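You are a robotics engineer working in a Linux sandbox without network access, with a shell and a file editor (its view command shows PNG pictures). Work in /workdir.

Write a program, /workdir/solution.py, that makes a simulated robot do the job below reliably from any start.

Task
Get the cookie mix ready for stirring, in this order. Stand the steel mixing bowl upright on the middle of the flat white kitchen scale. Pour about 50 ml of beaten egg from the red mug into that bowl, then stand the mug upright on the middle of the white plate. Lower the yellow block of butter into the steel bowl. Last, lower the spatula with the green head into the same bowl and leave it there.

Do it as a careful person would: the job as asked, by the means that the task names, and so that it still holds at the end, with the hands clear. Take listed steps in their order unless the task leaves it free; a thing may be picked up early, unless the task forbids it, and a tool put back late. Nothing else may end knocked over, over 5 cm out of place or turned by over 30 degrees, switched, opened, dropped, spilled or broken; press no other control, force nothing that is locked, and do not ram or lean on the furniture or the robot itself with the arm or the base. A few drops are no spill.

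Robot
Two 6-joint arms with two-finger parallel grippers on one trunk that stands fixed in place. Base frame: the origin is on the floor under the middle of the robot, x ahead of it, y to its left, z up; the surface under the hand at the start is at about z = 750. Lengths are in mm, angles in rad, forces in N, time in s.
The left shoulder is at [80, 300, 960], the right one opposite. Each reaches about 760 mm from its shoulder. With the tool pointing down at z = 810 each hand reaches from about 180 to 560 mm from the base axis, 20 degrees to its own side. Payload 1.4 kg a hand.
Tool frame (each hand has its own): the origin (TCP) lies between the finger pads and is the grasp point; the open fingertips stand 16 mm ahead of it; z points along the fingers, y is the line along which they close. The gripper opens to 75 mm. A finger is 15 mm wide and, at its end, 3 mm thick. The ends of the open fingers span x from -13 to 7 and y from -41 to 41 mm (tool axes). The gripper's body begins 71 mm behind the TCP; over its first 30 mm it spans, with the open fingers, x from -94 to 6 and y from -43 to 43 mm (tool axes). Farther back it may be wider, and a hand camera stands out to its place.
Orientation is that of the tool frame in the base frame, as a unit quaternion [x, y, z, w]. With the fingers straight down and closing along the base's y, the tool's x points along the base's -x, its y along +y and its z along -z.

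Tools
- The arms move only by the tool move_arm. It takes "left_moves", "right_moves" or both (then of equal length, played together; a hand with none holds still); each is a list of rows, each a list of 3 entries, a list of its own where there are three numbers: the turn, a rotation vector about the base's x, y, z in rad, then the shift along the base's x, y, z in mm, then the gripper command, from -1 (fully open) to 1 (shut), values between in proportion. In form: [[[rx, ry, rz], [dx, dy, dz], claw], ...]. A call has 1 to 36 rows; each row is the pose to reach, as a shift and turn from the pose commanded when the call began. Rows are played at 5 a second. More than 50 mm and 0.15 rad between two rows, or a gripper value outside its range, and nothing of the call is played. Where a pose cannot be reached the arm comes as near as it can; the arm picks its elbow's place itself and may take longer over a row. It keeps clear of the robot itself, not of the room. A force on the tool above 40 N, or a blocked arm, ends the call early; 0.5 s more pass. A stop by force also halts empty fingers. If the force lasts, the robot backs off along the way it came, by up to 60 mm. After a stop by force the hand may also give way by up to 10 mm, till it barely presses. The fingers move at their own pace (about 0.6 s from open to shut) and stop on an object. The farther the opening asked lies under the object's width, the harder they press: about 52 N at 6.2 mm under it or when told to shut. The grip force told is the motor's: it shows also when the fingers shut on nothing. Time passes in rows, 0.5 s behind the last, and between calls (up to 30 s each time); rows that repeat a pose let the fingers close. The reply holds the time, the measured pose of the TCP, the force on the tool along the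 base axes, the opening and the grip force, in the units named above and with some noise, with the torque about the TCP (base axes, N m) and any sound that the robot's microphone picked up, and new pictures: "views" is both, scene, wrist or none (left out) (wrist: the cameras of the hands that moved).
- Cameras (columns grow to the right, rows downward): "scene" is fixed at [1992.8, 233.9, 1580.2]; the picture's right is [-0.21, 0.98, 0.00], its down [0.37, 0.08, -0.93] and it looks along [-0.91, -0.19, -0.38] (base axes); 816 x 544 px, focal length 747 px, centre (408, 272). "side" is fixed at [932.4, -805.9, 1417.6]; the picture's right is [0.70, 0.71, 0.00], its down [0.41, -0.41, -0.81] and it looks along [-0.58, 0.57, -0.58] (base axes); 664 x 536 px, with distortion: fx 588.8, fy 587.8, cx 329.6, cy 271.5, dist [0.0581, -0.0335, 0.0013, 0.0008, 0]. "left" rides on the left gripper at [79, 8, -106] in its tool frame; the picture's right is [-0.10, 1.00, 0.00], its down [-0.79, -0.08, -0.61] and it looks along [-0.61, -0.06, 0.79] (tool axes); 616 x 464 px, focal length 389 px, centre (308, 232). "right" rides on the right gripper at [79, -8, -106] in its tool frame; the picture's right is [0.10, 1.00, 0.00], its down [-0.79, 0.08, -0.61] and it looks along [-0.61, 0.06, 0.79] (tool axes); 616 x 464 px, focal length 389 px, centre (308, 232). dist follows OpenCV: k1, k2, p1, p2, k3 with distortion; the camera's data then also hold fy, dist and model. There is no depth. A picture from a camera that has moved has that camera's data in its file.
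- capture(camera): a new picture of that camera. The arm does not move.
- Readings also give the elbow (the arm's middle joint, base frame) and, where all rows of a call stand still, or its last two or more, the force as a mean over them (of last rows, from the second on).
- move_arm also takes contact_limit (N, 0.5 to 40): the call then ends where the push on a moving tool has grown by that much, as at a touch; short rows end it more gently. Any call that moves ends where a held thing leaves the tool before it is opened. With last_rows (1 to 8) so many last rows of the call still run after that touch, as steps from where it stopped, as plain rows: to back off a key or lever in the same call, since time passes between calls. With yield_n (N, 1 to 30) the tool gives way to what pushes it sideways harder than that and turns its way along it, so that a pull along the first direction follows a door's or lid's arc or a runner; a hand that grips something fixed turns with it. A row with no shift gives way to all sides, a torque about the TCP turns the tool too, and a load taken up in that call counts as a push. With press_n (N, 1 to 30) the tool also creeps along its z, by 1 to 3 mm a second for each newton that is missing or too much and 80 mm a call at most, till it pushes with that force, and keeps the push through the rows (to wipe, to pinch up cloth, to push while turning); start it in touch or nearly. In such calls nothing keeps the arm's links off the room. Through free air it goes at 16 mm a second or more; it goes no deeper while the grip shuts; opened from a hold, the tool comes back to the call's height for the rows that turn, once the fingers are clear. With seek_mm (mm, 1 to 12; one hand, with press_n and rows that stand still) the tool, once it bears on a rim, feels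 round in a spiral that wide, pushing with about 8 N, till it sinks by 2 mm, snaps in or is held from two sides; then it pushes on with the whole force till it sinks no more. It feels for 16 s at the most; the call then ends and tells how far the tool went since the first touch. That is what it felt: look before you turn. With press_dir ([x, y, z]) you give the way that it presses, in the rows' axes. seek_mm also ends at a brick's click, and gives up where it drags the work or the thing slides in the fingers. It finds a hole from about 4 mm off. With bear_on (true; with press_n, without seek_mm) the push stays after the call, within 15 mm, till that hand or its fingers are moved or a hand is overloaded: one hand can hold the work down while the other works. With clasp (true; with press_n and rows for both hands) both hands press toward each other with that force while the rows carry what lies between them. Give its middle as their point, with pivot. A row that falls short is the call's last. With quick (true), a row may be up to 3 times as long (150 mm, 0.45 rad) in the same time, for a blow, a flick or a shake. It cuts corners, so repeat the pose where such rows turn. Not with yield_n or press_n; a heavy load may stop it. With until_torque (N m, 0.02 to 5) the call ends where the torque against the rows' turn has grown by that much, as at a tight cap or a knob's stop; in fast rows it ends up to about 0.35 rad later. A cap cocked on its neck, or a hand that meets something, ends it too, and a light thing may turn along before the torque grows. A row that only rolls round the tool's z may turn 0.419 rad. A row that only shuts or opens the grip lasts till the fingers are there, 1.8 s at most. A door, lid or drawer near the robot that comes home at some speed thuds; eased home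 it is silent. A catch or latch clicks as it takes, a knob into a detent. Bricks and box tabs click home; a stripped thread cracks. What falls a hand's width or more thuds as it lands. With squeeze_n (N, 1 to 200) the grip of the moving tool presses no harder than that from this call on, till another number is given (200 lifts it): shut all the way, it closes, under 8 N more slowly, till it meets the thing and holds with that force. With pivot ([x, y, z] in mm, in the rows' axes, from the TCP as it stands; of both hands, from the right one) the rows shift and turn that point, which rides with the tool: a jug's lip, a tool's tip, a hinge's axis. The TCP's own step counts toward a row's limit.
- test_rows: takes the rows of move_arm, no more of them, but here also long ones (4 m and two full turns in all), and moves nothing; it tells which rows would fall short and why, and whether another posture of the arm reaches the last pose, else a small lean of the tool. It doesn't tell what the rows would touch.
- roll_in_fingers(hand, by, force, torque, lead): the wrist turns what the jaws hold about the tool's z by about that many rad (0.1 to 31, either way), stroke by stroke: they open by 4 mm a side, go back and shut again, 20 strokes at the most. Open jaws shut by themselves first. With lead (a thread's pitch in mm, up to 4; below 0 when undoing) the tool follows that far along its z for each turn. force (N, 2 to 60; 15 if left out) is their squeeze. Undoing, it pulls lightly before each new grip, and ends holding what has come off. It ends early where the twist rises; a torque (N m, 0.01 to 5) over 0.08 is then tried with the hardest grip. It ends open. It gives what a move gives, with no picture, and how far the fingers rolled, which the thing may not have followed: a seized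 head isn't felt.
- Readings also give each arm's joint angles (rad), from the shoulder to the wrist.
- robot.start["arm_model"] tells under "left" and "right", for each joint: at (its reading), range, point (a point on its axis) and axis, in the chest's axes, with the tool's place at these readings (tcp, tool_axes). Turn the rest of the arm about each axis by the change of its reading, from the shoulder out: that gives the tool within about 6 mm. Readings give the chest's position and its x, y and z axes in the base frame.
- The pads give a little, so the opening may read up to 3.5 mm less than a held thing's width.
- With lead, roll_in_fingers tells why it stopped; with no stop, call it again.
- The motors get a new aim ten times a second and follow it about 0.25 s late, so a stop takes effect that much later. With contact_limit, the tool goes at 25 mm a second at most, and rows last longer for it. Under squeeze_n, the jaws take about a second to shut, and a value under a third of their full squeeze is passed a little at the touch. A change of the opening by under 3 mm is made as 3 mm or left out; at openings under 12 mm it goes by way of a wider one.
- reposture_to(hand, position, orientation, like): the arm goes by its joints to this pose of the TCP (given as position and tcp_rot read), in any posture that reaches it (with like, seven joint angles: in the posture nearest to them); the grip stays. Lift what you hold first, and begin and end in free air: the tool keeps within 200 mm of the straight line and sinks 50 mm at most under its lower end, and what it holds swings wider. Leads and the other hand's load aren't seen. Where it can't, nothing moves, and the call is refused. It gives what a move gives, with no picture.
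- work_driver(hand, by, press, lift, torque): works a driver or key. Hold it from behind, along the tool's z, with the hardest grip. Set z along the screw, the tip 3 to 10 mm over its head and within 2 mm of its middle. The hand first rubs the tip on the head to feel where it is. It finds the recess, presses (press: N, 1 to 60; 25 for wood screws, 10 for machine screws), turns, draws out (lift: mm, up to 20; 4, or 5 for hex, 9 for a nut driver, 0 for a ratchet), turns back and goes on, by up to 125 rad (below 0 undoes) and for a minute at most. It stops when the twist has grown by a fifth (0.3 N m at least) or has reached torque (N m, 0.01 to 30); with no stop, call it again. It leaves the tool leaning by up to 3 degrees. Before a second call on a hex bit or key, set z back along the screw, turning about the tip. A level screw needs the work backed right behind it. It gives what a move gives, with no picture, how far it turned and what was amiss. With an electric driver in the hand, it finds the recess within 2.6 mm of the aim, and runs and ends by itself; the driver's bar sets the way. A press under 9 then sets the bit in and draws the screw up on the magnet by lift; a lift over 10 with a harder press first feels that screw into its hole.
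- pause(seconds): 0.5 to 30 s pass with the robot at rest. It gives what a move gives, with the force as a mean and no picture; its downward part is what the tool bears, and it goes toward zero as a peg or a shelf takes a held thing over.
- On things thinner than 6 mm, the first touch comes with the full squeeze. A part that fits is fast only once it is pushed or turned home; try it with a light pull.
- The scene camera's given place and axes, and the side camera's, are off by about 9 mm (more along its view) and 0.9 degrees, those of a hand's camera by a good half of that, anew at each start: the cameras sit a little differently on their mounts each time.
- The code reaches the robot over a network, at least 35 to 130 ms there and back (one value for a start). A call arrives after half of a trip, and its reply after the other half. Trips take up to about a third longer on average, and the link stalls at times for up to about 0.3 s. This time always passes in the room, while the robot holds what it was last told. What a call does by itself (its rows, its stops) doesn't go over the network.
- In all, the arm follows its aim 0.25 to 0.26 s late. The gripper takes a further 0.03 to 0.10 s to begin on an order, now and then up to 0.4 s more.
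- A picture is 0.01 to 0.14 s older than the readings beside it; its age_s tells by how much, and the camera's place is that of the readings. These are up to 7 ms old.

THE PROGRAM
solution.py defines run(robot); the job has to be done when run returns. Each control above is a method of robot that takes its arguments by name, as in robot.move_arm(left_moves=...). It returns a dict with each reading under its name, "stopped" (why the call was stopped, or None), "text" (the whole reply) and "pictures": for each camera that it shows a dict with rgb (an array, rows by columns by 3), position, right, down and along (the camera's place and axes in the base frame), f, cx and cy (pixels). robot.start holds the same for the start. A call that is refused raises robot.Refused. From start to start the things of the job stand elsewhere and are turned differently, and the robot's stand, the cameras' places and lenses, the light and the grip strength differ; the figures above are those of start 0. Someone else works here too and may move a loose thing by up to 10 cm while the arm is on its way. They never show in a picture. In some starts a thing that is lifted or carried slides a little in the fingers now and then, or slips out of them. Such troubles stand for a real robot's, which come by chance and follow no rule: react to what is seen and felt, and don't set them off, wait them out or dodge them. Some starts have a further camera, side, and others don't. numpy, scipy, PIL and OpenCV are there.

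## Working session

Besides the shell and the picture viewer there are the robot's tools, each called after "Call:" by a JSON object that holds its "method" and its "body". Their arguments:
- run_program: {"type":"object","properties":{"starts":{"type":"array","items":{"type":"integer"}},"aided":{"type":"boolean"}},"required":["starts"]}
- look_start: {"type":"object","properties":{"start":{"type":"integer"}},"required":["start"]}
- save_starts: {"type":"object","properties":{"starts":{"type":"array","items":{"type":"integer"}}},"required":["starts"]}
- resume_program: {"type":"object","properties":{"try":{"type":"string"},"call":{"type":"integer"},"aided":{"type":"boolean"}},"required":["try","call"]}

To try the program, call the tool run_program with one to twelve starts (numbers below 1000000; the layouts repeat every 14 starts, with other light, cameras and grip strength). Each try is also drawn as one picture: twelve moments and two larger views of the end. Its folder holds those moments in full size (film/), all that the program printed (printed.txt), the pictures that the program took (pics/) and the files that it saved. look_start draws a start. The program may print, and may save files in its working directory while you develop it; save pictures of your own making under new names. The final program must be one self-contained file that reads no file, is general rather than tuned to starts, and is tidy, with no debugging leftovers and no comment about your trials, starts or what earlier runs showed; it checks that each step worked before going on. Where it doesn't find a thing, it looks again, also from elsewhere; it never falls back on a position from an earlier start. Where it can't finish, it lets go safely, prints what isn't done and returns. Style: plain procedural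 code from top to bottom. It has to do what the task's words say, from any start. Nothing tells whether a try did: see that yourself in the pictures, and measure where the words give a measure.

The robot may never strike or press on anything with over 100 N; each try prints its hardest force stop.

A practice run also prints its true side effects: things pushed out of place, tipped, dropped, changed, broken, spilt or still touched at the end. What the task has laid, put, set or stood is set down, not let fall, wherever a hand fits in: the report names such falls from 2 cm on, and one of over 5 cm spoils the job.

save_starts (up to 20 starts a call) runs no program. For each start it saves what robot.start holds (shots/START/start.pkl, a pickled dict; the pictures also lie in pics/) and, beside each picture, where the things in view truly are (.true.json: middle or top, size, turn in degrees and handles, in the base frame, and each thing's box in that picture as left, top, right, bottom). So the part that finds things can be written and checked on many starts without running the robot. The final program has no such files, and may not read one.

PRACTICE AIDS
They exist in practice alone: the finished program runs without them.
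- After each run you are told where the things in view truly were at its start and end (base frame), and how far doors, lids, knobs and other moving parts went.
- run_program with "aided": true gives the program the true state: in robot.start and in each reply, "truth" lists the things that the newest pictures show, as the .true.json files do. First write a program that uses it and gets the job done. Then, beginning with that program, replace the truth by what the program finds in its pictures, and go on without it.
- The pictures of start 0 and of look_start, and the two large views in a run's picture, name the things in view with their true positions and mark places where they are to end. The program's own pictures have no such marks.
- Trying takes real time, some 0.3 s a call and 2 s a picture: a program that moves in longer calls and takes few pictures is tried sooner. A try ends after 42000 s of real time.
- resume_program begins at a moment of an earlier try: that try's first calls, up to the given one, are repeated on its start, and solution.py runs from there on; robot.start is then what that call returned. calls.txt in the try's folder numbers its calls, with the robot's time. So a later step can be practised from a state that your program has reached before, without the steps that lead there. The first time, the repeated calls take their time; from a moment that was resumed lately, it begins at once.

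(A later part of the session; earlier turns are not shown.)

```bash
cd /workdir && cat src/p3_motion.py src/p4_handling.py
```

```text
# ---------------------------------------------------------------- moving

CRUISE = 930.0
STIFFNESS = np.array([80.0, 80.0, 80.0, 10.0, 10.0, 10.0])
OPEN, SHUT = -1.0, 1.0
SOFT_SQUEEZE, FULL_SQUEEZE, PAD_STIFFNESS = 6, 200, 3.5
PARKED = {"left": tool_down((300, 420, 990), 10), "right": tool_down((300, -420, 990), -10)}

# Points in the tool frame of a shut finger's edges, and of the gripper's body, the wrist, the camera and its stalk.
FINGER_EDGES = np.array([(x, np.interp(z, (-76, -57, -28, 16), (26, 24, 12, 3)), z) for z in np.linspace(-76, 16, 13)
                         for x in np.linspace(7, np.interp(z, (-76, -57, 16), (-90, -81, -10)), 3 + int(-z / 25))])
HAND = np.array([(x, y, z) for x in (6, -19, -44, -69, -94) for y in (-47, -23, 0, 23, 47) for z in (-71, -100)]
                + [point for z in (-130, -170) for point in ring(38, z, -44, count=8)]
                + [(x, y, z) for x in (72, 104) for y in (-20, 20) for z in (-100, -132)] + [(30, 0, -112), (55, 0, -112)], float)


def claw_for(width):
    return 1 - 2 * width / 75


def hand_points(width):
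    return np.vstack([finger_points(FINGER_EDGES, side, width) for side in (-1, 1)] + [HAND])


def box_distance(points, low, high):
    beyond = np.maximum(np.subtract(low, points), np.subtract(points, high))
    return np.linalg.norm(np.maximum(beyond, 0), axis=1) + np.minimum(beyond.max(axis=1), 0)


def bowl_wall(heights):
    return np.interp(heights, [0, 10, 25, 50, 75, 92, 95, 101], [58, 76, 91, 103, 109, 111, 117, 117])


def clearance(S, points, ignore=()):
    """The least distance of some points from the robot's shelf and the known things."""
    distances = [box_distance(points, (-100, -400, 840), (150, 400, 925))]
    for name in set(S.references) - set(S.held) - set(ignore):
        local = carry(inverse(where(S, name)), points)
        rounded = np.c_[np.linalg.norm(local[:, :2], axis=1), 0 * local[:, 1], local[:, 2]]
        if name == "bowl":
            rounded[:, 0] -= bowl_wall(local[:, 2])
            distances.append(box_distance(rounded, (-500, -500, 0), (0, 500, BOWL_HEIGHT)))
        elif name == "mug":
            distances.append(box_distance(rounded, (-500, -500, 0), (MUG_RADIUS, 500, MUG_HEIGHT)))
            distances.append(box_distance(local, (0, -8, 20), (77, 8, 86)))
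        elif name == "plate":
            distances.append(box_distance(rounded, (-500, -500, 0), (100, 500, 22)))
        elif name == "spatula":
            distances.append(box_distance(local, (SPATULA_END, -11, 0), (0, 11, 13)))
            distances.append(box_distance(local, (-54, -27, 0), (SPATULA_TIP, 27, 11)))
        else:
            corners = OUTLINES[name][0][0]
            distances.append(box_distance(local, (*corners.min(axis=0)[:2], 0), corners.max(axis=0)))
    return np.min(distances)


def shifted(matrix, shift):
    return pose(matrix[:3, 3] + shift, matrix[:3, :3])


def between(a, b, part):
    return pose(a[:3, 3] + part * (b[:3, 3] - a[:3, 3]), turn(part * turn_vector(b @ inverse(a))) @ a[:3, :3])


def reachable(S, hand, *tools):
    joints = None
    for tool in tools:
        joints, room = solve_joints(S, hand, tool, joints)
        if room < 0.09:
            return False
    return True


def eased(S, hand, tool):
    """A pose in free air, with the fingers swung away from the shoulder by as much as the wrist needs."""
    axis = np.cross(tool[:3, 3] - S.arms[hand].points[0], UP)
    choices = [spin(axis, degrees, tool[:3, 3]) @ tool for degrees in range(0, 36, 5)]
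    return next((choice for choice in choices if reachable(S, hand, choice)), tool)


def play(S, hand, origin, poses, hold=1, **options):
    """Leads a hand's command as from one pose through the others. Returns why it was stopped, or None."""
    arm = S.arms[hand]
    for part in np.array_split(np.arange(len(poses)), 1 + len(poses) // 21):
        rows = [[turn_vector(poses[i] @ inverse(origin)).tolist(), (poses[i][:3, 3] - origin[:3, 3]).tolist(), arm.claw]
                for i in part]
        S.reply = S.robot.move_arm(**{hand + "_moves": rows + rows[-1:] * hold * int(part[-1] == len(poses) - 1)}, **options)
        arm.command, origin = nudged(arm.command, np.r_[rows[-1][0], rows[-1][1]]), poses[part[-1]]
        if S.reply["stopped"]:
            arm.command = read_tool(S.reply, hand)
            break
    if arm.gripped and (S.reply[hand + "_width"] < arm.gripped or S.reply[hand + "_grasp_force"] < 1):
        raise Slipped
    return S.reply["stopped"]


def aim(arm, joints, load):
    """The command at which the soft joints come to some readings under a load (newtons, point in the tool frame)."""
    tool, links = forward(arm, joints)
    if load is None:
        return tool
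    torques = [np.cross(carry(tool, load[1]) - point, -UP * load[0]) @ axis / 1000 for point, axis, _ in links]
    return forward(arm, joints - np.divide(torques, STIFFNESS))[0]


def paced(poses, step, sweep):
    """Rows along a line of poses, at most step mm and sweep degrees apart, gentler at both ends."""
    effort = [max(distance_of(a, b) / step, angle_of(a, b) / sweep, 1e-6) for a, b in zip(poses, poses[1:])]
    marks = np.r_[0, np.cumsum(effort)]
    count = int(np.ceil(marks[-1])) + 2 * (marks[-1] > 1)
    pace = np.minimum(np.minimum(np.arange(count) + 1, count - np.arange(count)) / 3, 1)
    places = np.interp(np.cumsum(pace) / pace.sum() * marks[-1], marks, np.arange(len(poses)))
    legs = np.minimum(places.astype(int), len(poses) - 2)
    return [between(poses[leg], poses[leg + 1], place - leg) for leg, place in zip(legs, places)]


def move(S, hand, *targets, origin=None, step=35, sweep=7.5, hold=1, **options):
    """Moves the true tool in straight lines through some poses, counting from where it is or from an earlier target."""
    arm, joints = S.arms[hand], read_joints(S.reply, hand)
    poses = [aim(arm, joints if origin is None else solve_joints(S, hand, origin, joints)[0], arm.borne)]
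    for target in targets:
        joints = solve_joints(S, hand, target, joints)[0]
        poses.append(aim(arm, joints, arm.load))
    arm.borne = arm.load
    return play(S, hand, poses[0], paced(poses, step, sweep), hold, **options)


def settle(S, hand, target, within=2.0, degrees=1.0, tries=3):
    """Takes out what the soft joints have left of a move."""
    for _ in range(tries):
        tool = true_tool(S, hand)
        if distance_of(tool, target) < within and angle_of(tool, target) < degrees:
            return
        move(S, hand, between(tool, target, 0.8))


def travel(S, hand, target, cruise=CRUISE, step=42, sweep=8.0):
    """Goes to a pose by way of the joints, above everything on the table."""
    arm = S.arms[hand]
    S.cover[SLOTS[hand], SLOTS[hand]] += arm.drift
    for _ in range(3):
        over = [eased(S, hand, shifted(end, UP * (cruise - end[2, 3]))) if end[2, 3] < cruise else end
                for end in (true_tool(S, hand), target)]
        first = solve_joints(S, hand, over[0], read_joints(S.reply, hand))[0]
        last = solve_joints(S, hand, over[1])[0]
        poses = [aim(arm, read_joints(S.reply, hand), arm.borne)]
        for part in np.linspace(0, 1, 13):
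            way = aim(arm, first + part * (last - first), arm.load)
            poses.append(shifted(way, UP * max(cruise - 15 - way[2, 3], 0)))
        poses.append(aim(arm, solve_joints(S, hand, target, last)[0], arm.load))
        arm.borne = arm.load
        if not play(S, hand, poses[0], paced(poses, step, sweep), hold=2):
            return
        cruise += 30
    raise GiveUp(f"the {hand} arm is held up")


def park(S, hand):
    travel(S, hand, PARKED[hand])


def unload(S, hand):
    """Lets the command back to where the tool is, so that the arm does not spring when the fingers open."""
    arm = S.arms[hand]
    arm.load = arm.borne = None
    play(S, hand, arm.command, paced([arm.command, read_tool(S.reply, hand)], 14, 2.5))


def set_claw(S, hand, claw, squeeze=FULL_SQUEEZE):
    S.arms[hand].claw = claw
    S.reply = S.robot.move_arm(**{hand + "_moves": [[[0, 0, 0], [0, 0, 0], claw]] * 2}, squeeze_n=squeeze)
    return S.reply[hand + "_width"]


# ---------------------------------------------------------------- looking

SWEEP = [(380, 450, 760), (350, 270, 760), (380, 90, 760), (540, 200, 800), (260, 400, 760), (260, 150, 760),
         (500, 400, 780), (380, 600, 760), (520, 20, 800), (220, 550, 760), (200, 280, 760), (350, -60, 760)]
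VIEW_DISTANCE = {"scale": 330, "plate": 330, "bowl": 320, "mug": 230, "butter": 280, "spatula": 280}


def snapshot(S, hand):
    reply, arm = S.robot.capture(camera=hand), S.arms[hand]
    if not arm.calibrated and S.reply[hand + "_width"] > 74:
        arm.stills = arm.stills[-2:] + [reply["pictures"][hand]["rgb"]]
        if len(arm.stills) == 3:
            fit_mount(S, hand)
    return view_of(S, hand, reply)


def apart(points, others):
    return np.linalg.norm(points[:, None] - others, axis=2).min()


def other_hand(S, hand):
    return carry(true_tool(S, OTHER[hand]), hand_points(S.reply[OTHER[hand] + "_width"]))


def viewpoints(S, hand, point, distance, tilts=(-10, 0, 10, 20, 30)):
    """Tool poses that show a point above the fingertips, the steepest views first."""
    arm, found = S.arms[hand], []
    ahead, other = bearing(np.subtract(point, arm.points[0])), other_hand(S, hand)
    ray = arm.mount[:3, :3] @ unit((0, -0.3, 1))
    for swing in (0, -30, 30, -60, 60, -90, 90):
        for tilt in tilts:
            axes = tool_down((0, 0, 0), ahead + swing)[:3, :3] @ spin((0, 1, 0), -tilt)[:3, :3]
            tool = pose(point - axes @ (ray * distance + arm.mount[:3, 3]), axes)
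            points = carry(tool, hand_points(75))
            if points[:, 2].min() > 885 and clearance(S, points) > 25 and apart(points, other) > 90:
                found.append((tilt + abs(swing) / 6, swing, tool))
    used = []
    for _, swing, tool in sorted(found, key=lambda entry: entry[0]):
        if swing not in used and solve_joints(S, hand, tool)[1] > 0.1:
            used.append(swing)
            yield tool


def look(S, hand, tool, names):
    """Takes a picture from a pose and updates the things that it shows."""
    travel(S, hand, tool)
    view = snapshot(S, hand)
    return [name for name in names if name not in S.held and observe(S, view, name)]


def sight(S, name):
    """The point of a thing that a camera is aimed at."""
    return where(S, name)[:3, 3] + UP * FACES[name][0]


def survey(S, hand, wanted, others=(), least=0):
    """Sweeps a hand's half of the table till the wanted things are found, noting others too. Tells whether they are."""
    side = 1 if hand == "left" else -1
    for count, (x, y, z) in enumerate(SWEEP, 1):
        for tool in islice(viewpoints(S, hand, np.array([x, side * y, z]), 340), 1):
            look(S, hand, tool, [name for name in THINGS if name in wanted or name in others])
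        if count >= least and all(name in S.references for name in wanted):
            return True
    return False


def look_closely(S, hand, name, *others):
    """Looks at a thing where it was last seen, from several sides if need be, and at others that are in view."""
    for farther, skip in ((0, 0), (60, 0), (30, 1), (30, 2)):
        for tool in islice(viewpoints(S, hand, sight(S, name), VIEW_DISTANCE[name] + farther), skip, skip + 1):
            if name in look(S, hand, tool, [name, *others]) and (name != "mug" or S.handle_score > 0):
                return True
    return False


def find_again(S, hand, name, *others):
    """Searches the table for a thing with each free hand in turn. Tells whether it is found."""
    for searcher in sorted(HANDS, key=lambda other: other != hand):
        if searcher not in [holder for holder, _ in S.held.values()]:
            S.references.pop(name, None)
            if searcher != hand:
                park(S, hand)
            found = survey(S, searcher, [name])
            if searcher != hand:
                park(S, searcher)
            if found and look_closely(S, hand, name, *others):
                return True
    return False


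def locate(S, hand, name, *others):
    """Makes sure where a thing is. If it is nowhere to be seen, its last place is kept as one to stay clear of."""
    last = S.references[name]
    try:
        if not (look_closely(S, hand, name, *others) or find_again(S, hand, name, *others)):
            raise GiveUp(f"the {name} was not found")
    finally:
        S.references.setdefault(name, last)
# ---------------------------------------------------------------- taking and setting down

# For each thing: the hand, the fingers' opening before and after, where the straight approach begins, how far the
# fingers reach past its top, the height of carrying, the least and greatest width, its weight and its middle.
TAKING = {
    "bowl": SimpleNamespace(hand="left", opening=42, leaving=42, approach=85, depth=32, cruise=870,
                            widths=(3, 22), weight=9.0, middle=(0, 0, 35)),
    "mug": SimpleNamespace(hand="right", opening=32, leaving=32, approach=85, depth=30, cruise=985,
                           widths=(1.5, 18), weight=3.5, middle=(3, 0, 40)),
    "butter": SimpleNamespace(hand="left", opening=72, leaving=68, approach=100, depth=30, cruise=930,
                              widths=(45, 60), weight=2.0, middle=(0, 0, 18)),
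    "spatula": SimpleNamespace(hand="left", opening=65, leaving=36, approach=100, depth=14, cruise=930,
                               widths=(8, 24), weight=0.6, middle=(-55, 0, 6)),
}


def rim_pinch(azimuth, side, radius, height, inward=0.0, along=0.0):
    """A grip across a round wall, in the thing's frame; side tells which finger is outside."""
    tool = spin((0, 1, 0), inward) @ tool_down((0, 0, 0), -90 * side)
    return spin(UP, azimuth) @ pose((radius, 0, height)) @ tool @ pose((along, 0, 0))


def backed(tool, distance):
    return tool @ pose((0, 0, -distance))


def awkwardness(S, hand, tool):
    """A cost for turning the hand away from its arm's direction."""
    return abs(wrapped(bearing(-tool[:3, 0]) - bearing(tool[:3, 3] - S.arms[hand].points[0]))) / 10


def room_for(S, name, tool):
    """How far the opened hand stays from everything else on its way to a grip of a thing."""
    points = hand_points(TAKING[name].opening)
    return clearance(S, np.vstack([carry(backed(tool, back), points) for back in (0, 25, 50, 80)]), [name])


def best_grip(S, name, grips):
    """Of some grips with their costs, the cheapest that the arm reaches, counting nearness to other things."""
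    way, thing = TAKING[name], where(S, name)
    rooms = [room_for(S, name, thing @ grip) for _, grip in grips]
    wanted = 13 + 6 * S.wariness
    rated = [(cost + awkwardness(S, way.hand, thing @ grip) + 3 * max(22 - room, 0) + 8 * max(wanted - room, 0), grip)
             for room, (cost, grip) in zip(rooms, grips) if room > -8]
    for _, grip in sorted(rated, key=lambda entry: entry[0]):
        if reachable(S, way.hand, thing @ grip, backed(thing @ grip, way.approach)):
            return grip
    raise GiveUp(f"the hand does not get at the {name}")


def withdraw(S, hand):
    """Draws the parted fingers back along themselves; they open fully with the next move."""
    move(S, hand, *[eased(S, hand, backed(true_tool(S, hand), back)) for back in (35, 75)], step=20)
    S.arms[hand].claw = OPEN


def unmoved(S, view, name, seen):
    """Tells whether a thing is still where it was seen. Failing twice to make it out at one place is put down to the view."""
    if observe(S, view, name, 0.15):
        say('   unmoved', gap(seen, where(S, name)))
        return gap(seen, where(S, name)) < 12 and seen[:3, 0] @ where(S, name)[:3, 0] > 0.95
    say('   UNSEEN', name)
    before, S.unseen = S.unseen, seen
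    return before is not None and gap(before, seen) < 8


def close_in(S, hand, tool):
    """Moves the last stretch to a grip. Tells whether nothing was in the way; if something was, later grips keep more room."""
    stopped = move(S, hand, tool, step=8, contact_limit=12 + S.wariness)
    if stopped or -np.dot(S.reply[hand + "_contact_force"], tool[:3, 2]) > 7 + S.wariness:
        say('   OBSTRUCTED')
        S.wariness += 1
        return False
    settle(S, hand, tool, within=2.5, degrees=2, tries=2)
    return True


def pinch_softly(S, hand, width):
    """Closes slowly, a little farther each time, till the pads press enough to lift a soft thing but not to dent it."""
    for _ in range(8):
        set_claw(S, hand, claw_for(width + 7))
        opening = set_claw(S, hand, claw_for(width), SOFT_SQUEEZE)
        lacking = SOFT_SQUEEZE - S.reply[hand + "_grasp_force"]
        if lacking < 1.5:
            return opening
        width = min(width, opening - lacking / PAD_STIFFNESS)
    return 0.0


def take(S, name, grips):
    """Closes in on a thing that was just looked at, looking again on the way, and grips it. Tells whether it is held."""
    way, hand = TAKING[name], TAKING[name].hand
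    seen, grip = where(S, name), best_grip(S, name, grips(S))
    travel(S, hand, backed(seen @ grip, way.approach))
    if not unmoved(S, snapshot(S, hand), name, seen):
        return False
    tool = where(S, name) @ grip
    S.arms[hand].claw = claw_for(way.opening)
    if not move(S, hand, backed(tool, way.approach - 15), backed(tool, way.depth + 12), step=15):
        settle(S, hand, backed(tool, way.depth + 12))
        if unmoved(S, snapshot(S, hand), name, seen) and close_in(S, hand, where(S, name) @ grip):
            tool, S.arms[hand].command = true_tool(S, hand), read_tool(S.reply, hand)
            width = pinch_softly(S, hand, BUTTER[1] + 1) if name == "butter" else set_claw(S, hand, SHUT)
            if way.widths[0] < width < way.widths[1]:
                S.held[name], S.arms[hand].gripped = (hand, inverse(tool) @ where(S, name)), way.widths[0]
                return True
            set_claw(S, hand, claw_for(way.opening))
    withdraw(S, hand)
    return False


def tool_for(S, name, target):
    """The tool's pose that puts a held thing at a pose."""
    return target @ inverse(S.held[name][1])


def levelled(matrix):
    """The pose stood upright by the least turn about its origin."""
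    axis = np.cross(matrix[:3, 2], UP)
    return pose(matrix[:3, 3], turn(unit(axis) * np.radians(lean(matrix))) @ matrix[:3, :3])


def lift(S, name, height):
    """Raises a thing that was just gripped, first drawing it out from under the bowl's rim."""
    way, (hand, grip), start = TAKING[name], S.held[name], where(S, name)
    S.arms[hand].load = (way.weight, carry(grip, way.middle))
    tool, away = true_tool(S, hand), np.zeros(3)
    if name != "bowl":
        bowl = where(S, "bowl")[:3, 3]
        points = np.vstack([carry(start, BODIES[name]), carry(tool, hand_points(S.reply[hand + "_width"]))])
        offsets = (points[points[:, 2] < bowl[2] + BOWL_HEIGHT + 10] - bowl) * (1, 1, 0)
        nearest = offsets[np.linalg.norm(offsets, axis=1).argmin()]
        away = unit(nearest) * max(BOWL_RADIUS + 18 - np.linalg.norm(nearest), 0)
    S.sources[name] = shifted(start, away)
    stations = [shifted(tool, UP * 10 + away * 0.4), shifted(tool, UP * 25 + away), shifted(tool, UP * height + away)]
    gently = dict(step=3 if name == "butter" else 14, sweep=2.5)
    if move(S, hand, *stations, **gently):  # the robot stops when a thing squares itself between the fingers
        move(S, hand, *stations[1:], **gently)


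def best_place(S, name, places):
    """Of some poses for a held thing with their costs, the cheapest that the arm reaches."""
    hand = S.held[name][0]
    for _, place in sorted(places, key=lambda entry: entry[0] + 2 * awkwardness(S, hand, tool_for(S, name, entry[1]))):
        tool = tool_for(S, name, place)
        if reachable(S, hand, shifted(tool, UP * 15), tool):
            return place
    raise GiveUp(f"the arm does not reach the place for the {name}")


def hover(S, name, target, camera):
    """Brings a held thing level to a point, looking how it sits in the fingers. Returns the last view."""
    hand = S.held[name][0]
    for _ in range(3):
        view = snapshot(S, camera)
        observe_held(S, view, name)
        thing = where(S, name)
        if np.linalg.norm(thing[:3, 3] - target) < 5 and lean(thing) < 2.5:
            break
        move(S, hand, tool_for(S, name, levelled(pose(target, thing[:3, :3]))), step=10, sweep=2.5, hold=2)
    return view


def set_down(S, name, place, press=6):
    """Lowers a held thing from above its place and lets it go."""
    hand, above = S.held[name][0], shifted(place, UP * 12)
    move(S, hand, tool_for(S, name, above), step=12, sweep=2.5)
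    settle(S, hand, tool_for(S, name, above), within=3, degrees=1.5)
    for _ in range(2 if name in ("bowl", "mug") else 1):
        if where(S, name)[2, 3] > place[2, 3] + 1.5:
            move(S, hand, tool_for(S, name, shifted(place, -UP * press)), step=6, sweep=2)
    release(S, name)


def over_bowl(S, matrix):
    return gap(matrix, where(S, "bowl")) < BOWL_RADIUS - 10


def release(S, name):
    """Opens the fingers, draws them back and notes where the thing should now rest."""
    hand = S.held[name][0]
    S.arms[hand].gripped = 0.0
    unload(S, hand)
    thing = where(S, name)
    del S.held[name]
    base, reach, height = {"bowl": ("scale", 90, PAN[2]), "mug": ("plate", 55, PLATE_FLOOR)}.get(name, (None, 0, 0))
    S.supports[name] = height if base in S.references and gap(thing, where(S, base)) < reach else 0.0
    in_bowl = base is None and over_bowl(S, thing)
    assume(S, name, thing if in_bowl else standing(thing[:3, 3], bearing(thing[:3, 0]), S.supports[name]))
    set_claw(S, hand, claw_for(TAKING[name].leaving))
    withdraw(S, hand)


def put_back(S, name):
    """Sets a held thing down where it was lifted from."""
    hand = S.held[name][0]
    if S.arms[hand].load is None:
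        return release(S, name)
    travel(S, hand, tool_for(S, name, shifted(S.sources[name], UP * 36)), cruise=TAKING[name].cruise, step=20, sweep=4)
    set_down(S, name, S.sources[name])
```

```bash
cd /workdir && cat src/p5_task.py src/p6_run.py
```

```text
# ---------------------------------------------------------------- the bowl

def toward_arm(S, hand, point):
    return bearing(S.arms[hand].points[0] - point)


def bowl_grips(S):
    bowl = where(S, "bowl")
    home = toward_arm(S, "left", bowl[:3, 3]) - bearing(bowl[:3, 0])
    return [(abs(swing) / 3 + 20 * (side < 0), rim_pinch(home + swing, side, 109, 85, 19))
            for swing, side in product(range(-60, 61, 15), (1, -1))]


def pan_of(S):
    return carry(where(S, "scale"), PAN)


def watch(S, point):
    """Points the right camera at a point from its own side."""
    tools = (tool for distance in (480, 560, 400) for tool in viewpoints(S, "right", point, distance, (10, 20, 30, 40)))
    for tool in islice(tools, 1):
        travel(S, "right", tool)


def carry_bowl(S):
    """Carries the gripped bowl low over the scale's edge and sets it down on the pan. The right camera guides it."""
    watch(S, sight(S, "bowl"))
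    held = S.held.pop("bowl")  # it still rests, so a picture of it ties the right camera to the left one
    observe(S, snapshot(S, "right"), "bowl")
    S.held["bowl"] = held
    start, grip = where(S, "bowl"), true_tool(S, "left")[:3, 3]
    raised = np.r_[start[:2, 3], TABLE + PAN[2] + 18]
    lift(S, "bowl", raised[2] - start[2, 3])
    tool = true_tool(S, "left")
    S.held["bowl"] = ("left", inverse(tool) @ spin(np.cross(UP, start[:3, 3] - grip), 4, tool[:3, 3]) @ where(S, "bowl"))
    hover(S, "bowl", raised, "right")
    truth(S, 'bowl', cam='right')
    waiting = levelled(where(S, "bowl"))
    for attempt in range(3):
        if attempt:
            say('SCALE NOT CONFIRMED')
            move(S, "left", tool_for(S, "bowl", waiting), step=16, sweep=3, hold=2)
        watch(S, pan_of(S) + UP * 20)
        if not observe(S, snapshot(S, "right"), "scale", 0.2):
            locate(S, "right", "scale")
            watch(S, pan_of(S) + UP * 20)
        pan = pan_of(S)
        swing = wrapped(toward_arm(S, "left", pan) - toward_arm(S, "left", waiting[:3, 3]))
        over = pose(pan + UP * 18, spin(UP, swing)[:3, :3] @ waiting[:3, :3])
        move(S, "left", tool_for(S, "bowl", over), step=16, sweep=3, hold=2)
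        view = hover(S, "bowl", pan + UP * 18, "right")
        truth(S, 'bowl', cam='right')
        if observe(S, view, "scale", 0.2) and np.linalg.norm(pan_of(S) - pan) < 15:
            break
    set_down(S, "bowl", levelled(pose(pan_of(S), where(S, "bowl")[:3, :3])), 4)
    park(S, "right")


def bowl_placed(S):
    """Looks at the bowl and the scale, and tells whether the bowl is on the pan's middle."""
    locate(S, "left", "bowl", "scale")
    return gap(where(S, "bowl"), pose(pan_of(S))) < S.tolerances["bowl"]


# ---------------------------------------------------------------- the scale's display

GLYPHS = """
...+##++.......+#+.......+###+......+##++.........+++...+######++....++#++....+######++....+##++......++++....
..######+....+####+....+#######...+######+.......####...########+...#######..+#########..+#######...+######+..
.+##++###+..+#####+....####+###+..###++###+.....+####...###+..+....+###+###+..++++++###..###+.+##+..###++###..
.###...##+..+#+###+....##+...###..##+...##+.....#####...##+........###...++........+##+..##+...###.+##+...##+.
.##+...###.....+##...........##+........##+....##+###...##+........##+.............##+...##+...##+.+##....##+.
+##+...+##.....+##..........+##+.......+##....+##.+##...###+##+...+##+.++.........+##....+##..+##..+##....##+.
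+##....+##.....+##..........###......+###.....##..+##...#######+..+#######+.......##+.....+#####+..+##+..+###.
+##....+##.....+##.........###.......###+....+#+..+##...##+..++#+.+###+.+##+.....+##......###+##+...###++####.
+##....+##.....+##.......+###..........+#+..+##...+##..........#+.+##+...+#+.....##+.....##+...+#+...+###+###.
.##+...+#+.....+##......+##+............+#+.###+++###+.........#+..##....+#+....+##.....+##....+##........+#+.
.##+...+#+......#+......##+.......+.....+#+.+#########+........#+..##....+#+....+##.....+##....+##........##+.
.+#+..+##......+#+.....###.......+##....##+.......+##+..+#....+#+..+#+...+#+....##+......##....+##..++...+##..
..+#++##+....++###+....###+++++...+##++###........+##...+#++++#+....+#+++##.....##+......+##+.+##...+##+###+..
...+###+....++++#++++..###++++++...+#####.........+#+....++++++......++##+......##........++####.....+####+...
..............................................................................................................
"""
TEXT_WIDTH, DIGIT_WIDTH, UNIT_WIDTH = 50.8, 0.556, 0.889


def read_digits(ink, across, down):
    """The number that best matches the ink about a middle, after the likeness of its worst digit."""
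    sheet = np.float32([[".+#".index(mark) for mark in line] for line in GLYPHS.split()])
    glyphs = [cv2.GaussianBlur(cv2.resize(glyph, None, fx=2, fy=2), (0, 0), 1.0) for glyph in np.hsplit(sheet, 10)]
    readings = []
    for count in (3, 4):
        em = TEXT_WIDTH / (DIGIT_WIDTH * count + UNIT_WIDTH)
        cells = [ink(across - TEXT_WIDTH / 2 + em * (DIGIT_WIDTH * (k + 0.5) + np.arange(-13.5, 14) / 40),
                     down + em * (np.arange(-17.5, 18) / 40 - 0.1)) for k in range(count)]
        scores = np.array([[cv2.matchTemplate(cell, glyph, cv2.TM_CCOEFF_NORMED).max() for glyph in glyphs] for cell in cells])
        readings.append((scores.max(axis=1).min(), int("".join(map(str, scores.argmax(axis=1))))))
    return max(readings)


def read_display(S, view):
    """The grams that a picture shows on the scale's display; None if they are not legible."""
    camera, scale = true_camera(S, view, S.mean)[0], where(S, "scale")

    def ink(across, down):
        across, down = np.meshgrid(across, down)
        pixels = project(view.lens, camera, carry(scale, DISPLAY - np.dstack([down, across, 0 * down])))
        return sample(view.channels["dark"], np.clip(pixels, 0, np.array(view.free.shape[::-1]) - 1))

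    window, brush = np.pad(np.ones((47, 119), np.float32), 5), np.ones((7, 7))
    inside, outside = window - cv2.erode(window, brush), cv2.dilate(window, brush) - window
    for reach in (12, 20, 30):
        around = ink(np.arange(-32 - reach, 32.5 + reach, 0.5), np.arange(-14 - reach, 14.5 + reach, 0.5))
        fits = cv2.matchTemplate(around, inside / inside.sum() - outside / outside.sum(), cv2.TM_CCORR)
        likeness, grams = read_digits(ink, *np.array(cv2.minMaxLoc(fits)[3]) / 2 - reach)
        say('   display', grams, round(float(likeness), 2), np.array(cv2.minMaxLoc(fits)[3]) / 2 - reach)
        if likeness > 0.65:
            return grams
    return None


def weigh(S, expected=None):
    """The display's value once it has come to rest, or at once if it is still the expected one."""
    readings = []
    while len(readings) < 16:
        S.reply = S.robot.pause(seconds=0.8)
        readings.append(read_display(S, snapshot(S, "left")))
        last = readings[-4:]
        if len(readings) == 1 and expected is not None and last[0] == expected:
            return expected
        if len(last) == 4 and (last.count(None) == 4 or None not in last and np.ptp(last) <= 1):
            return last[-1]
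    legible = [grams for grams in readings[-7:] if grams is not None]
    return int(np.median(legible)) if len(legible) > 3 else None


def display_viewpoints(S):
    """Poses of the left hand that show the display past the bowl and out of the pouring hand's way, the sharpest first."""
    arm, scale, bowl = S.arms["left"], where(S, "scale"), where(S, "bowl")
    middle, rises = carry(scale, DISPLAY), np.linspace(10, 105, 9)[:, None, None]
    corners = carry(scale, DISPLAY + [(10, y, 0) for y in (-27, 0, 27)])
    over = shifted(true_tool(S, "right"), UP * 150)
    way = [true_tool(S, "right"), over, between(over, pouring(S, 30), 0.5)] + [pouring(S, tilt) for tilt in range(30, 101, 14)]
    with_mug = np.vstack([hand_points(5), carry(S.held["mug"][1], BODIES["mug"][::3])])
    pouring_hand = np.vstack([carry(tool, with_mug) for tool in way])
    found = []
    for yaw, pitch, roll, across, up, distance in product(range(-75, 46, 15), (-20, -5, 10, 25), (-20, 0, 20, 30),
                                                         (-0.4, 0, 0.4), (0.42, 0.27), (210, 240, 270, 310, 350, 400)):
        axes = (tool_down((0, 0, 0), yaw) @ spin((0, 1, 0), -pitch) @ spin((1, 0, 0), roll))[:3, :3]
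        local = unit((across, -up, 1))
        ray = axes @ arm.mount[:3, :3] @ local
        lines = carry(inverse(bowl), corners + (middle - ray * distance - corners) * rises / (-ray[2] * distance))
        if ray[2] < -0.4 and (np.linalg.norm(lines[..., :2], axis=2) > bowl_wall(lines[..., 2]) + 4 + 0.12 * rises[..., 0]).all():
            coarseness = distance * local[2] ** 1.5 / (-ray[2]) ** 0.5
            found.append((coarseness, pose(middle - ray * distance - axes @ arm.mount[:3, 3], axes)))
    used = []
    for _, tool in sorted(found, key=lambda entry: entry[0]):
        points, camera = carry(tool, hand_points(75)), carry(tool, arm.mount[:3, 3])
        if (points[:, 2].min() > TABLE + 60 and all(np.linalg.norm(camera - other) > 60 for other in used)
                and clearance(S, points) > 22 and apart(points, pouring_hand) > 65 and reachable(S, "left", tool)):
            used.append(camera)
            yield tool


def face_display(S):
    """Moves the left camera till it reads the display. Returns the grams."""
    for tool in islice(display_viewpoints(S), 4):
        travel(S, "left", tool)
        settle(S, "left", tool, within=6, degrees=2, tries=1)
        grams = weigh(S)
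        if grams is not None:
            return grams
    raise GiveUp("the scale's display cannot be read")


# ---------------------------------------------------------------- the egg and the mug

EGG_GRAMS, GRAMS_PER_DEGREE = 51, 5.7  # 50 ml of beaten egg, and what a degree of the mug's tilt lets out


def mug_grips(S):
    return [(abs(abs(azimuth) - 90) / 3 + 25 * (side > 0), rim_pinch(azimuth, side, 37, 82, along=5))
            for azimuth, side in product([*range(-135, -44, 15), *range(45, 136, 15)], (1, -1))]


def pouring(S, tilt):
    """The tool's pose that holds the mug's lip over the bowl, with the mug tilted toward the arm and clear of the rim."""
    grip, bowl = S.held["mug"][1], where(S, "bowl")[:3, 3]
    toward, lip = toward_arm(S, "right", bowl), bearing(-inverse(grip)[:3, 3])
    axes = (spin(heading(toward + 90), tilt) @ spin(UP, toward - lip))[:3, :3]
    nearer = np.clip(gap(pose(bowl), pose(S.arms["right"].points[0])) - 490, -35, 35)
    spout = bowl + nearer * heading(toward) + UP * (BOWL_HEIGHT + 18 + MUG_HEIGHT * max(np.cos(np.radians(tilt)), 0))
    return tool_for(S, "mug", pose(spout - axes @ (MUG_RADIUS * heading(lip) + UP * MUG_HEIGHT), axes))


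def tip_mug(S, old, new):
    tilts = np.linspace(old, new, 2 + int(abs(new - old) / 8))
    move(S, "right", *[pouring(S, tilt) for tilt in tilts[1:]], origin=pouring(S, old), step=12, sweep=3, hold=0)


def pour(S):
    """Tips the lifted mug over the bowl in ever smaller steps, till the scale shows the egg's weight."""
    lifted, carefully = true_tool(S, "right"), dict(cruise=TAKING["mug"].cruise, step=25, sweep=5)
    travel(S, "right", pouring(S, 30), **carefully)
    if not observe(S, snapshot(S, "left"), "bowl", 0.08):
        say('   BOWL NOT SEEN')
        travel(S, "right", shifted(lifted, UP * 140), **carefully)
        locate(S, "left", "bowl", "scale")
        face_display(S)
        travel(S, "right", pouring(S, 30), **carefully)
    observe_held(S, snapshot(S, "right"), "mug")
    settle(S, "right", pouring(S, 30), within=5, degrees=2)
    tilt = 30.0
    try:
        while S.poured < EGG_GRAMS - 3:
            if tilt > 100:
                raise GiveUp("the mug is empty")
            more = np.clip(0.8 * (EGG_GRAMS - S.poured) / GRAMS_PER_DEGREE, 0.6, 4)
            tip_mug(S, tilt, tilt + more)
            tilt += more
            grams = weigh(S, S.tare if S.poured == 0 else None)
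            S.poured = (face_display(S) if grams is None else grams) - S.tare
            say('   POUR', tilt, lean(where(S, 'mug')), S.poured)
    finally:
        if S.reply["right_width"] > S.arms["right"].gripped:
            tip_mug(S, tilt, 30)
    S.poured = max(S.poured, (weigh(S) or 0) - S.tare)


def carry_mug(S):
    """Pours from the gripped mug unless that is done, and stands it on the plate."""
    pours = S.poured < EGG_GRAMS - 3
    if pours:
        grams = face_display(S)
        S.tare = grams if S.tare is None else S.tare
        S.poured = grams - S.tare
    lift(S, "mug", 30)
    observe_held(S, snapshot(S, "right"), "mug")
    if pours:
        pour(S)
        park(S, "left")
    for cruise in (TAKING["mug"].cruise, 880, 880):
        plate = where(S, "plate")
        places = [standing(plate[:3, 3], yaw, PLATE_FLOOR) for yaw in range(0, 360, 15)]
        rooms = [clearance(S, carry(tool_for(S, "mug", place), hand_points(32)), ["plate"]) for place in places]
        place = best_place(S, "mug", [(3 * max(30 - room, 0), place) for room, place in zip(rooms, places)])
        travel(S, "right", tool_for(S, "mug", shifted(place, UP * 45)), cruise=cruise, step=25, sweep=5)
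        if unmoved(S, hover(S, "mug", place[:3, 3] + UP * 45, "right"), "plate", plate):
            return set_down(S, "mug", standing(where(S, "plate")[:3, 3], bearing(place[:3, 0]), PLATE_FLOOR))
        if gap(plate, where(S, "plate")) < 1:
            break
    put_back(S, "mug")


def mug_placed(S):
    """Looks at the plate and the mug, and tells whether the egg is poured and the mug is on the plate's middle."""
    if S.supports["mug"] == 0:
        locate(S, "right", "plate")
    locate(S, "right", "mug", "plate")
    return S.poured >= EGG_GRAMS - 3 and gap(where(S, "mug"), where(S, "plate")) < S.tolerances["mug"]


# ---------------------------------------------------------------- the butter and the spatula

def straddle(x, z, yaw, pitch):
    """A grip from above across a thing's width, in its frame; the pitch leans the hand toward its camera."""
    return tool_down((x, 0, z), yaw) @ spin((0, 1, 0), -pitch)


def butter_grips(S):
    """Across its middle and square to it if there is room; the other grips serve only to slide it."""
    return [(abs(pitch - 10) / 4 + 2 * max(abs(pitch - 10) - 10, 0) + 6 * abs(roll) + 30 * (x != 0) + abs(x) / 2 + 3 * higher,
             straddle(x, 22 + max(higher, 0.6 * abs(roll)), flip, pitch) @ spin((1, 0, 0), roll))
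            for x, flip, pitch, (roll, higher) in product(range(-30, 31, 15), (0, 180), range(-30, 41, 10),
                                                          ((0, 0), (0, 5), (-10, 0), (10, 0), (-17, 0), (17, 0)))]


def spatula_grips(S):
    """With the camera over the handle, the hand leans back now so that it can dip the head later."""
    return [(abs(pitch - (0 if flip else 30)) / 1.5 + abs(x + 80) / 4, straddle(x, 18, flip, pitch))
            for x, flip, pitch in product((-80, -100, -120), (0, 180), range(-30, 31, 10))]


def heap(radius):
    """The height of the mix in the bowl at a distance from its middle."""
    return 37 - 16 * min(radius / 70, 1) ** 2


def crowding(S, name, place):
    """A cost for the opened hand's nearness to the bowl's wall when the held thing is at a place in it."""
    local = carry(inverse(where(S, "bowl")) @ tool_for(S, name, place), hand_points(TAKING[name].leaving))
    inward = np.maximum(bowl_wall(local[:, 2]) - 8 - np.linalg.norm(local[:, :2], axis=1), 0)
    return 3 * max(15 - np.hypot(inward, np.maximum(local[:, 2] - BOWL_HEIGHT, 0)).min(), 0)


def butter_places(S):
    """Beside the bowl's middle, which leaves the other half to the spatula."""
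    bowl = where(S, "bowl")[:3, 3]
    places = [pose(bowl) @ spin(UP, yaw) @ pose((ahead, aside, heap(0) + max(abs(dip) - 10, 0))) @ spin((0, 1, 0), dip)
              for yaw, ahead, aside, dip in product(range(0, 360, 20), (-6, 6), (-28, 28), range(-20, 21, 10))]
    return [(crowding(S, "butter", place) + lean(place), place) for place in places]


def spatula_places(S):
    """With the head on the mix beside the butter, and the handle just over the rim."""
    bowl, found = where(S, "bowl")[:3, 3], []
    blade = mirrored([(x, y, 0) for x in range(-50, 51, 10) for y in (9, 27)] + [(x, 9, 0) for x in range(-110, -50, 10)])
    for yaw, aside, flatter in product(range(0, 360, 10), (-50, -38, -26, 26, 38, 50), (0, 5, 10)):
        ahead, behind = np.sqrt(78 ** 2 - (abs(aside) + 20) ** 2), np.sqrt(112 ** 2 - aside ** 2)
        drop = BOWL_HEIGHT + 6 - heap(np.hypot(ahead, abs(aside) - 20))
        place = (pose(bowl) @ spin(UP, yaw) @ pose((-behind, aside, BOWL_HEIGHT + 6))
                 @ spin((0, 1, 0), np.degrees(np.arctan2(drop, ahead + behind)) - flatter)
                 @ pose((np.hypot(drop, ahead + behind) - SPATULA_TIP, 0, 0)))
        room = apart(carry(place, blade)[:, :2], S.butter_spots[::3, :2])
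        if clearance(S, carry(place, BODIES["spatula"]), ["bowl", "butter"]) > 15:
            found.append((4 * max(12 - room, 0) + abs(aside) / 4 + 1.5 * flatter + crowding(S, "spatula", place), place))
    return found


def above_rim(S, name, place):
    """The tool's pose that has a held thing over its place in the bowl, as level as may be and clear of the rim."""
    tool = pose(tool_for(S, name, place)[:3, 3], tool_for(S, name, levelled(place))[:3, :3])
    for _ in range(3):
        lowest = carry(tool @ S.held[name][1], BODIES[name])[:, 2].min()
        tool = eased(S, "left", shifted(tool, UP * (where(S, "bowl")[2, 3] + BOWL_HEIGHT + 25 - lowest)))
    return tool


def lower_in(S, name, places):
    """Carries a gripped thing over the bowl and lowers it in."""
    lift(S, name, 30)
    if S.reply["left_grasp_force"] < 3.5:
        return set_down(S, name, S.sources[name], 3)
    for again in (False, True):
        bowl, place = where(S, "bowl")[:3, 3], best_place(S, name, places(S))
        above = above_rim(S, name, place)
        travel(S, "left", above, cruise=above[2, 3] + 10, step=25, sweep=5)
        if observe(S, snapshot(S, "left"), "bowl", 0.08) or again:
            break
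        say('   BOWL NOT SEEN')
        locate(S, "left", "bowl")
    say('   bowl', where(S, 'bowl')[:3, 3] - bowl, 'place', place[:3, 3] - bowl, bearing(place[:3, 0]), lean(place))
    set_down(S, name, shifted(place, where(S, "bowl")[:3, 3] - bowl), 3)


def spots_in_bowl(S, colour):
    """Looks into the bowl. Returns the points of a grid across it that show a colour."""
    for tool in islice(viewpoints(S, "left", where(S, "bowl")[:3, 3] + UP * 40, 370), 1):
        travel(S, "left", tool)
    view = snapshot(S, "left")
    if not observe(S, view, "bowl"):
        locate(S, "left", "bowl")
        view = snapshot(S, "left")
    offsets = [(x, y, 62) for x, y in product(np.arange(-93, 94, CELL), repeat=2) if np.hypot(x, y) < 95]
    grid = where(S, "bowl")[:3, 3] + offsets
    pixels = project(view.lens, true_camera(S, view, S.mean)[0], grid)
    spots = grid[sample(view.colours[colour] * view.free, pixels) > 0.5]
    say('   spots', colour, len(spots) * CELL ** 2)
    return spots


def lies_in_bowl(S, name):
    """Looks whether the butter or the spatula's head is in the bowl; if not, where else it is."""
    if over_bowl(S, where(S, name)):
        spots = spots_in_bowl(S, FACES[name][2])
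        if len(spots) * CELL ** 2 > 1200:
            S.butter_spots = spots if name == "butter" else S.butter_spots
            return True
    locate(S, "left", name, "bowl")
    return False


def with_bowl_placed(S):
    """The record as it will be once the bowl stands on the scale."""
    return SimpleNamespace(**dict(vars(S), references=dict(S.references, bowl=pose(pan_of(S)))))


def butter_roomy(S):
    """Tells whether the hand will get at the butter once the bowl is on the scale; if in doubt, it looks."""
    def roomy():
        later = with_bowl_placed(S)
        tools = [where(S, "butter") @ grip for cost, grip in butter_grips(S) if cost < 27]
        return any(room_for(later, "butter", tool) > 11 and reachable(S, "left", tool, backed(tool, 100)) for tool in tools)

    if not roomy():
        locate(S, "left", "butter", "scale", "bowl", "spatula")
    return roomy()


def shift_butter(S):
    """Slides the gripped butter to where a grip across its middle has room, both now and with the bowl on the scale."""
    start, rated = where(S, "butter"), []
    middle = straddle(0, 22, 180 * (S.held["butter"][1][0, 0] > 0), 10)
    for distance, direction, swing in product((25, 50, 75), range(0, 360, 30), range(-45, 46, 15)):
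        place = standing(start[:3, 3] + distance * heading(direction), bearing(start[:3, 0]) + swing)
        room = min(min(room_for(scene, "butter", place @ middle), 2 * clearance(scene, carry(place, BODIES["butter"])))
                   for scene in (S, with_bowl_placed(S)))
        passage = min(clearance(S, np.vstack([carry(way, BODIES["butter"]), carry(tool_for(S, "butter", way), hand_points(68))]))
                      for way in (between(start, place, 0.5), place))
        rated.append((3 * max(32 - room, 0) + 6 * max(12 - passage, 0) + distance / 8 + abs(swing) / 5, place))
    for _, place in sorted(rated, key=lambda entry: entry[0]):
        if reachable(S, "left", tool_for(S, "butter", place), place @ middle, backed(place @ middle, 100)):
            return set_down(S, "butter", place, 3)
    raise GiveUp("there is no room to take the butter")


def deliver_butter(S):
    """The light grip holds no torque, so only one that is square and in the middle may carry the butter."""
    tool = inverse(S.held["butter"][1])
    if abs(tool[0, 3]) > 8 or abs(tool[2, 1]) > 0.1 or S.reply["left_width"] > BUTTER[1]:
        shift_butter(S)
    else:
        lower_in(S, "butter", butter_places)


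# ---------------------------------------------------------------- the job
# A step: the thing, the check that it is in place, its grips, and what is done with it once it is held.

STEPS = {
    "standing the bowl on the scale": ("bowl", bowl_placed, bowl_grips, carry_bowl),
    "pouring the egg and standing the mug on the plate": ("mug", mug_placed, mug_grips, carry_mug),
    "lowering the butter into the bowl": ("butter", lambda S: lies_in_bowl(S, "butter"), butter_grips, deliver_butter),
    "lowering the spatula into the bowl":
        ("spatula", lambda S: lies_in_bowl(S, "spatula"), spatula_grips, lambda S: lower_in(S, "spatula", spatula_places)),
}


def look_around(S):
    """Finds all the things, each hand looking over its half of the table."""
    rows = [[[0, 0, 0], [0, 0, rise], OPEN] for rise in (30, 60, 90)]
    S.reply = S.robot.move_arm(left_moves=rows, right_moves=rows)
    for hand, wanted in (("right", ["plate", "mug"]), ("left", THINGS)):
        survey(S, hand, wanted, THINGS, 4)
        park(S, hand)
    missing = [name for name in THINGS if name not in S.references]
    if missing and not survey(S, "right", missing):
        raise GiveUp("not found: " + ", ".join(name for name in missing if name not in S.references))
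    park(S, "right")


def put(S, name, placed, grips, deliver):
    """Takes a thing and delivers it, again if need be, till it is seen in its place."""
    hand = TAKING[name].hand
    for _ in range(8):
        if placed(S):
            return park(S, hand)
        if take(S, name, grips):
            S.tolerances[name] += 2.5
            try:
                deliver(S)
            except Slipped:
                print('SLIPPED', name, S.reply['stopped'], S.reply['time_s'], where(S, name)[:3, 3].round())
                release(S, name)
                park(S, OTHER[hand])
    raise GiveUp(f"the {name} did not get to its place")


def let_go(S):
    """Puts back what is held and takes the hands away."""
    for name in list(S.held):
        try:
            put_back(S, name)
        except (Slipped, GiveUp):
            release(S, name)
    for hand in HANDS:
        with suppress(GiveUp):
            park(S, hand)


def make_room(S):
    """Moves the butter aside if the bowl is going to bar the way to it. The job goes on even if that fails."""
    try:
        put(S, "butter", butter_roomy, butter_grips, shift_butter)
    except GiveUp:
        let_go(S)


def run(robot):
    S, undone = begin(robot), list(STEPS)
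    try:
        look_around(S)
        checkpoint(S, 'survey')
        make_room(S)
        for title, step in STEPS.items():
            put(S, *step)
            undone.remove(title)
            truth(S, step[0]); checkpoint(S, step[0])
        for title in list(STEPS)[:2]:  # the bowl and the mug must still stand in their places
            undone.append(title)
            S.tolerances[STEPS[title][0]] += 6
            put(S, *STEPS[title])
            undone.remove(title)
        print(f"All steps are done, with {S.poured} g of egg in the bowl.")
    except (GiveUp, robot.Refused) as trouble:
        print(f"Stopped: {trouble}. Not done: {'; '.join(undone)}.")
        let_go(S)
```

```bash
cd /workdir && ls runs | tail -40 && ls runs/035_start31016 && grep -n -B1 -A1 '"squeeze_n": 6\|squeeze_n=6\|squeeze_n.: 6' runs/035_start31016/calls.txt | cut -c1-260 | head -30; head -5 runs/035_start31016/calls.txt | cut -c1-300
```

```text
029_start2013
030_start2013
031_start2006
031_start2013
031_start2025
032_start2017
032_start2027
032_start2041
032_start25
033_start31001
033_start31002
033_start31003
033_start31004
033_start31005
033_start31006
033_start31007
034_start31002
035_start31008
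035_start31009
035_start31016
035_start31019
035_start31021
036_start31019
037_start31019
038_start31019
039_start31019
040_start31019
041_start31019
042_start31019
043_start31019
044_start31019
045_start31019
046_start31019
047_start31019
048_start31019
049_start31019
050_start31019
051_start31019
052_start31019
053_start31019
calls.txt
film
film.png
pics
printed.txt
solution.py
1 1.2 s move_arm
2 3.5 s move_arm
3 3.6 s capture
4 7.3 s move_arm
5 7.4 s capture
```

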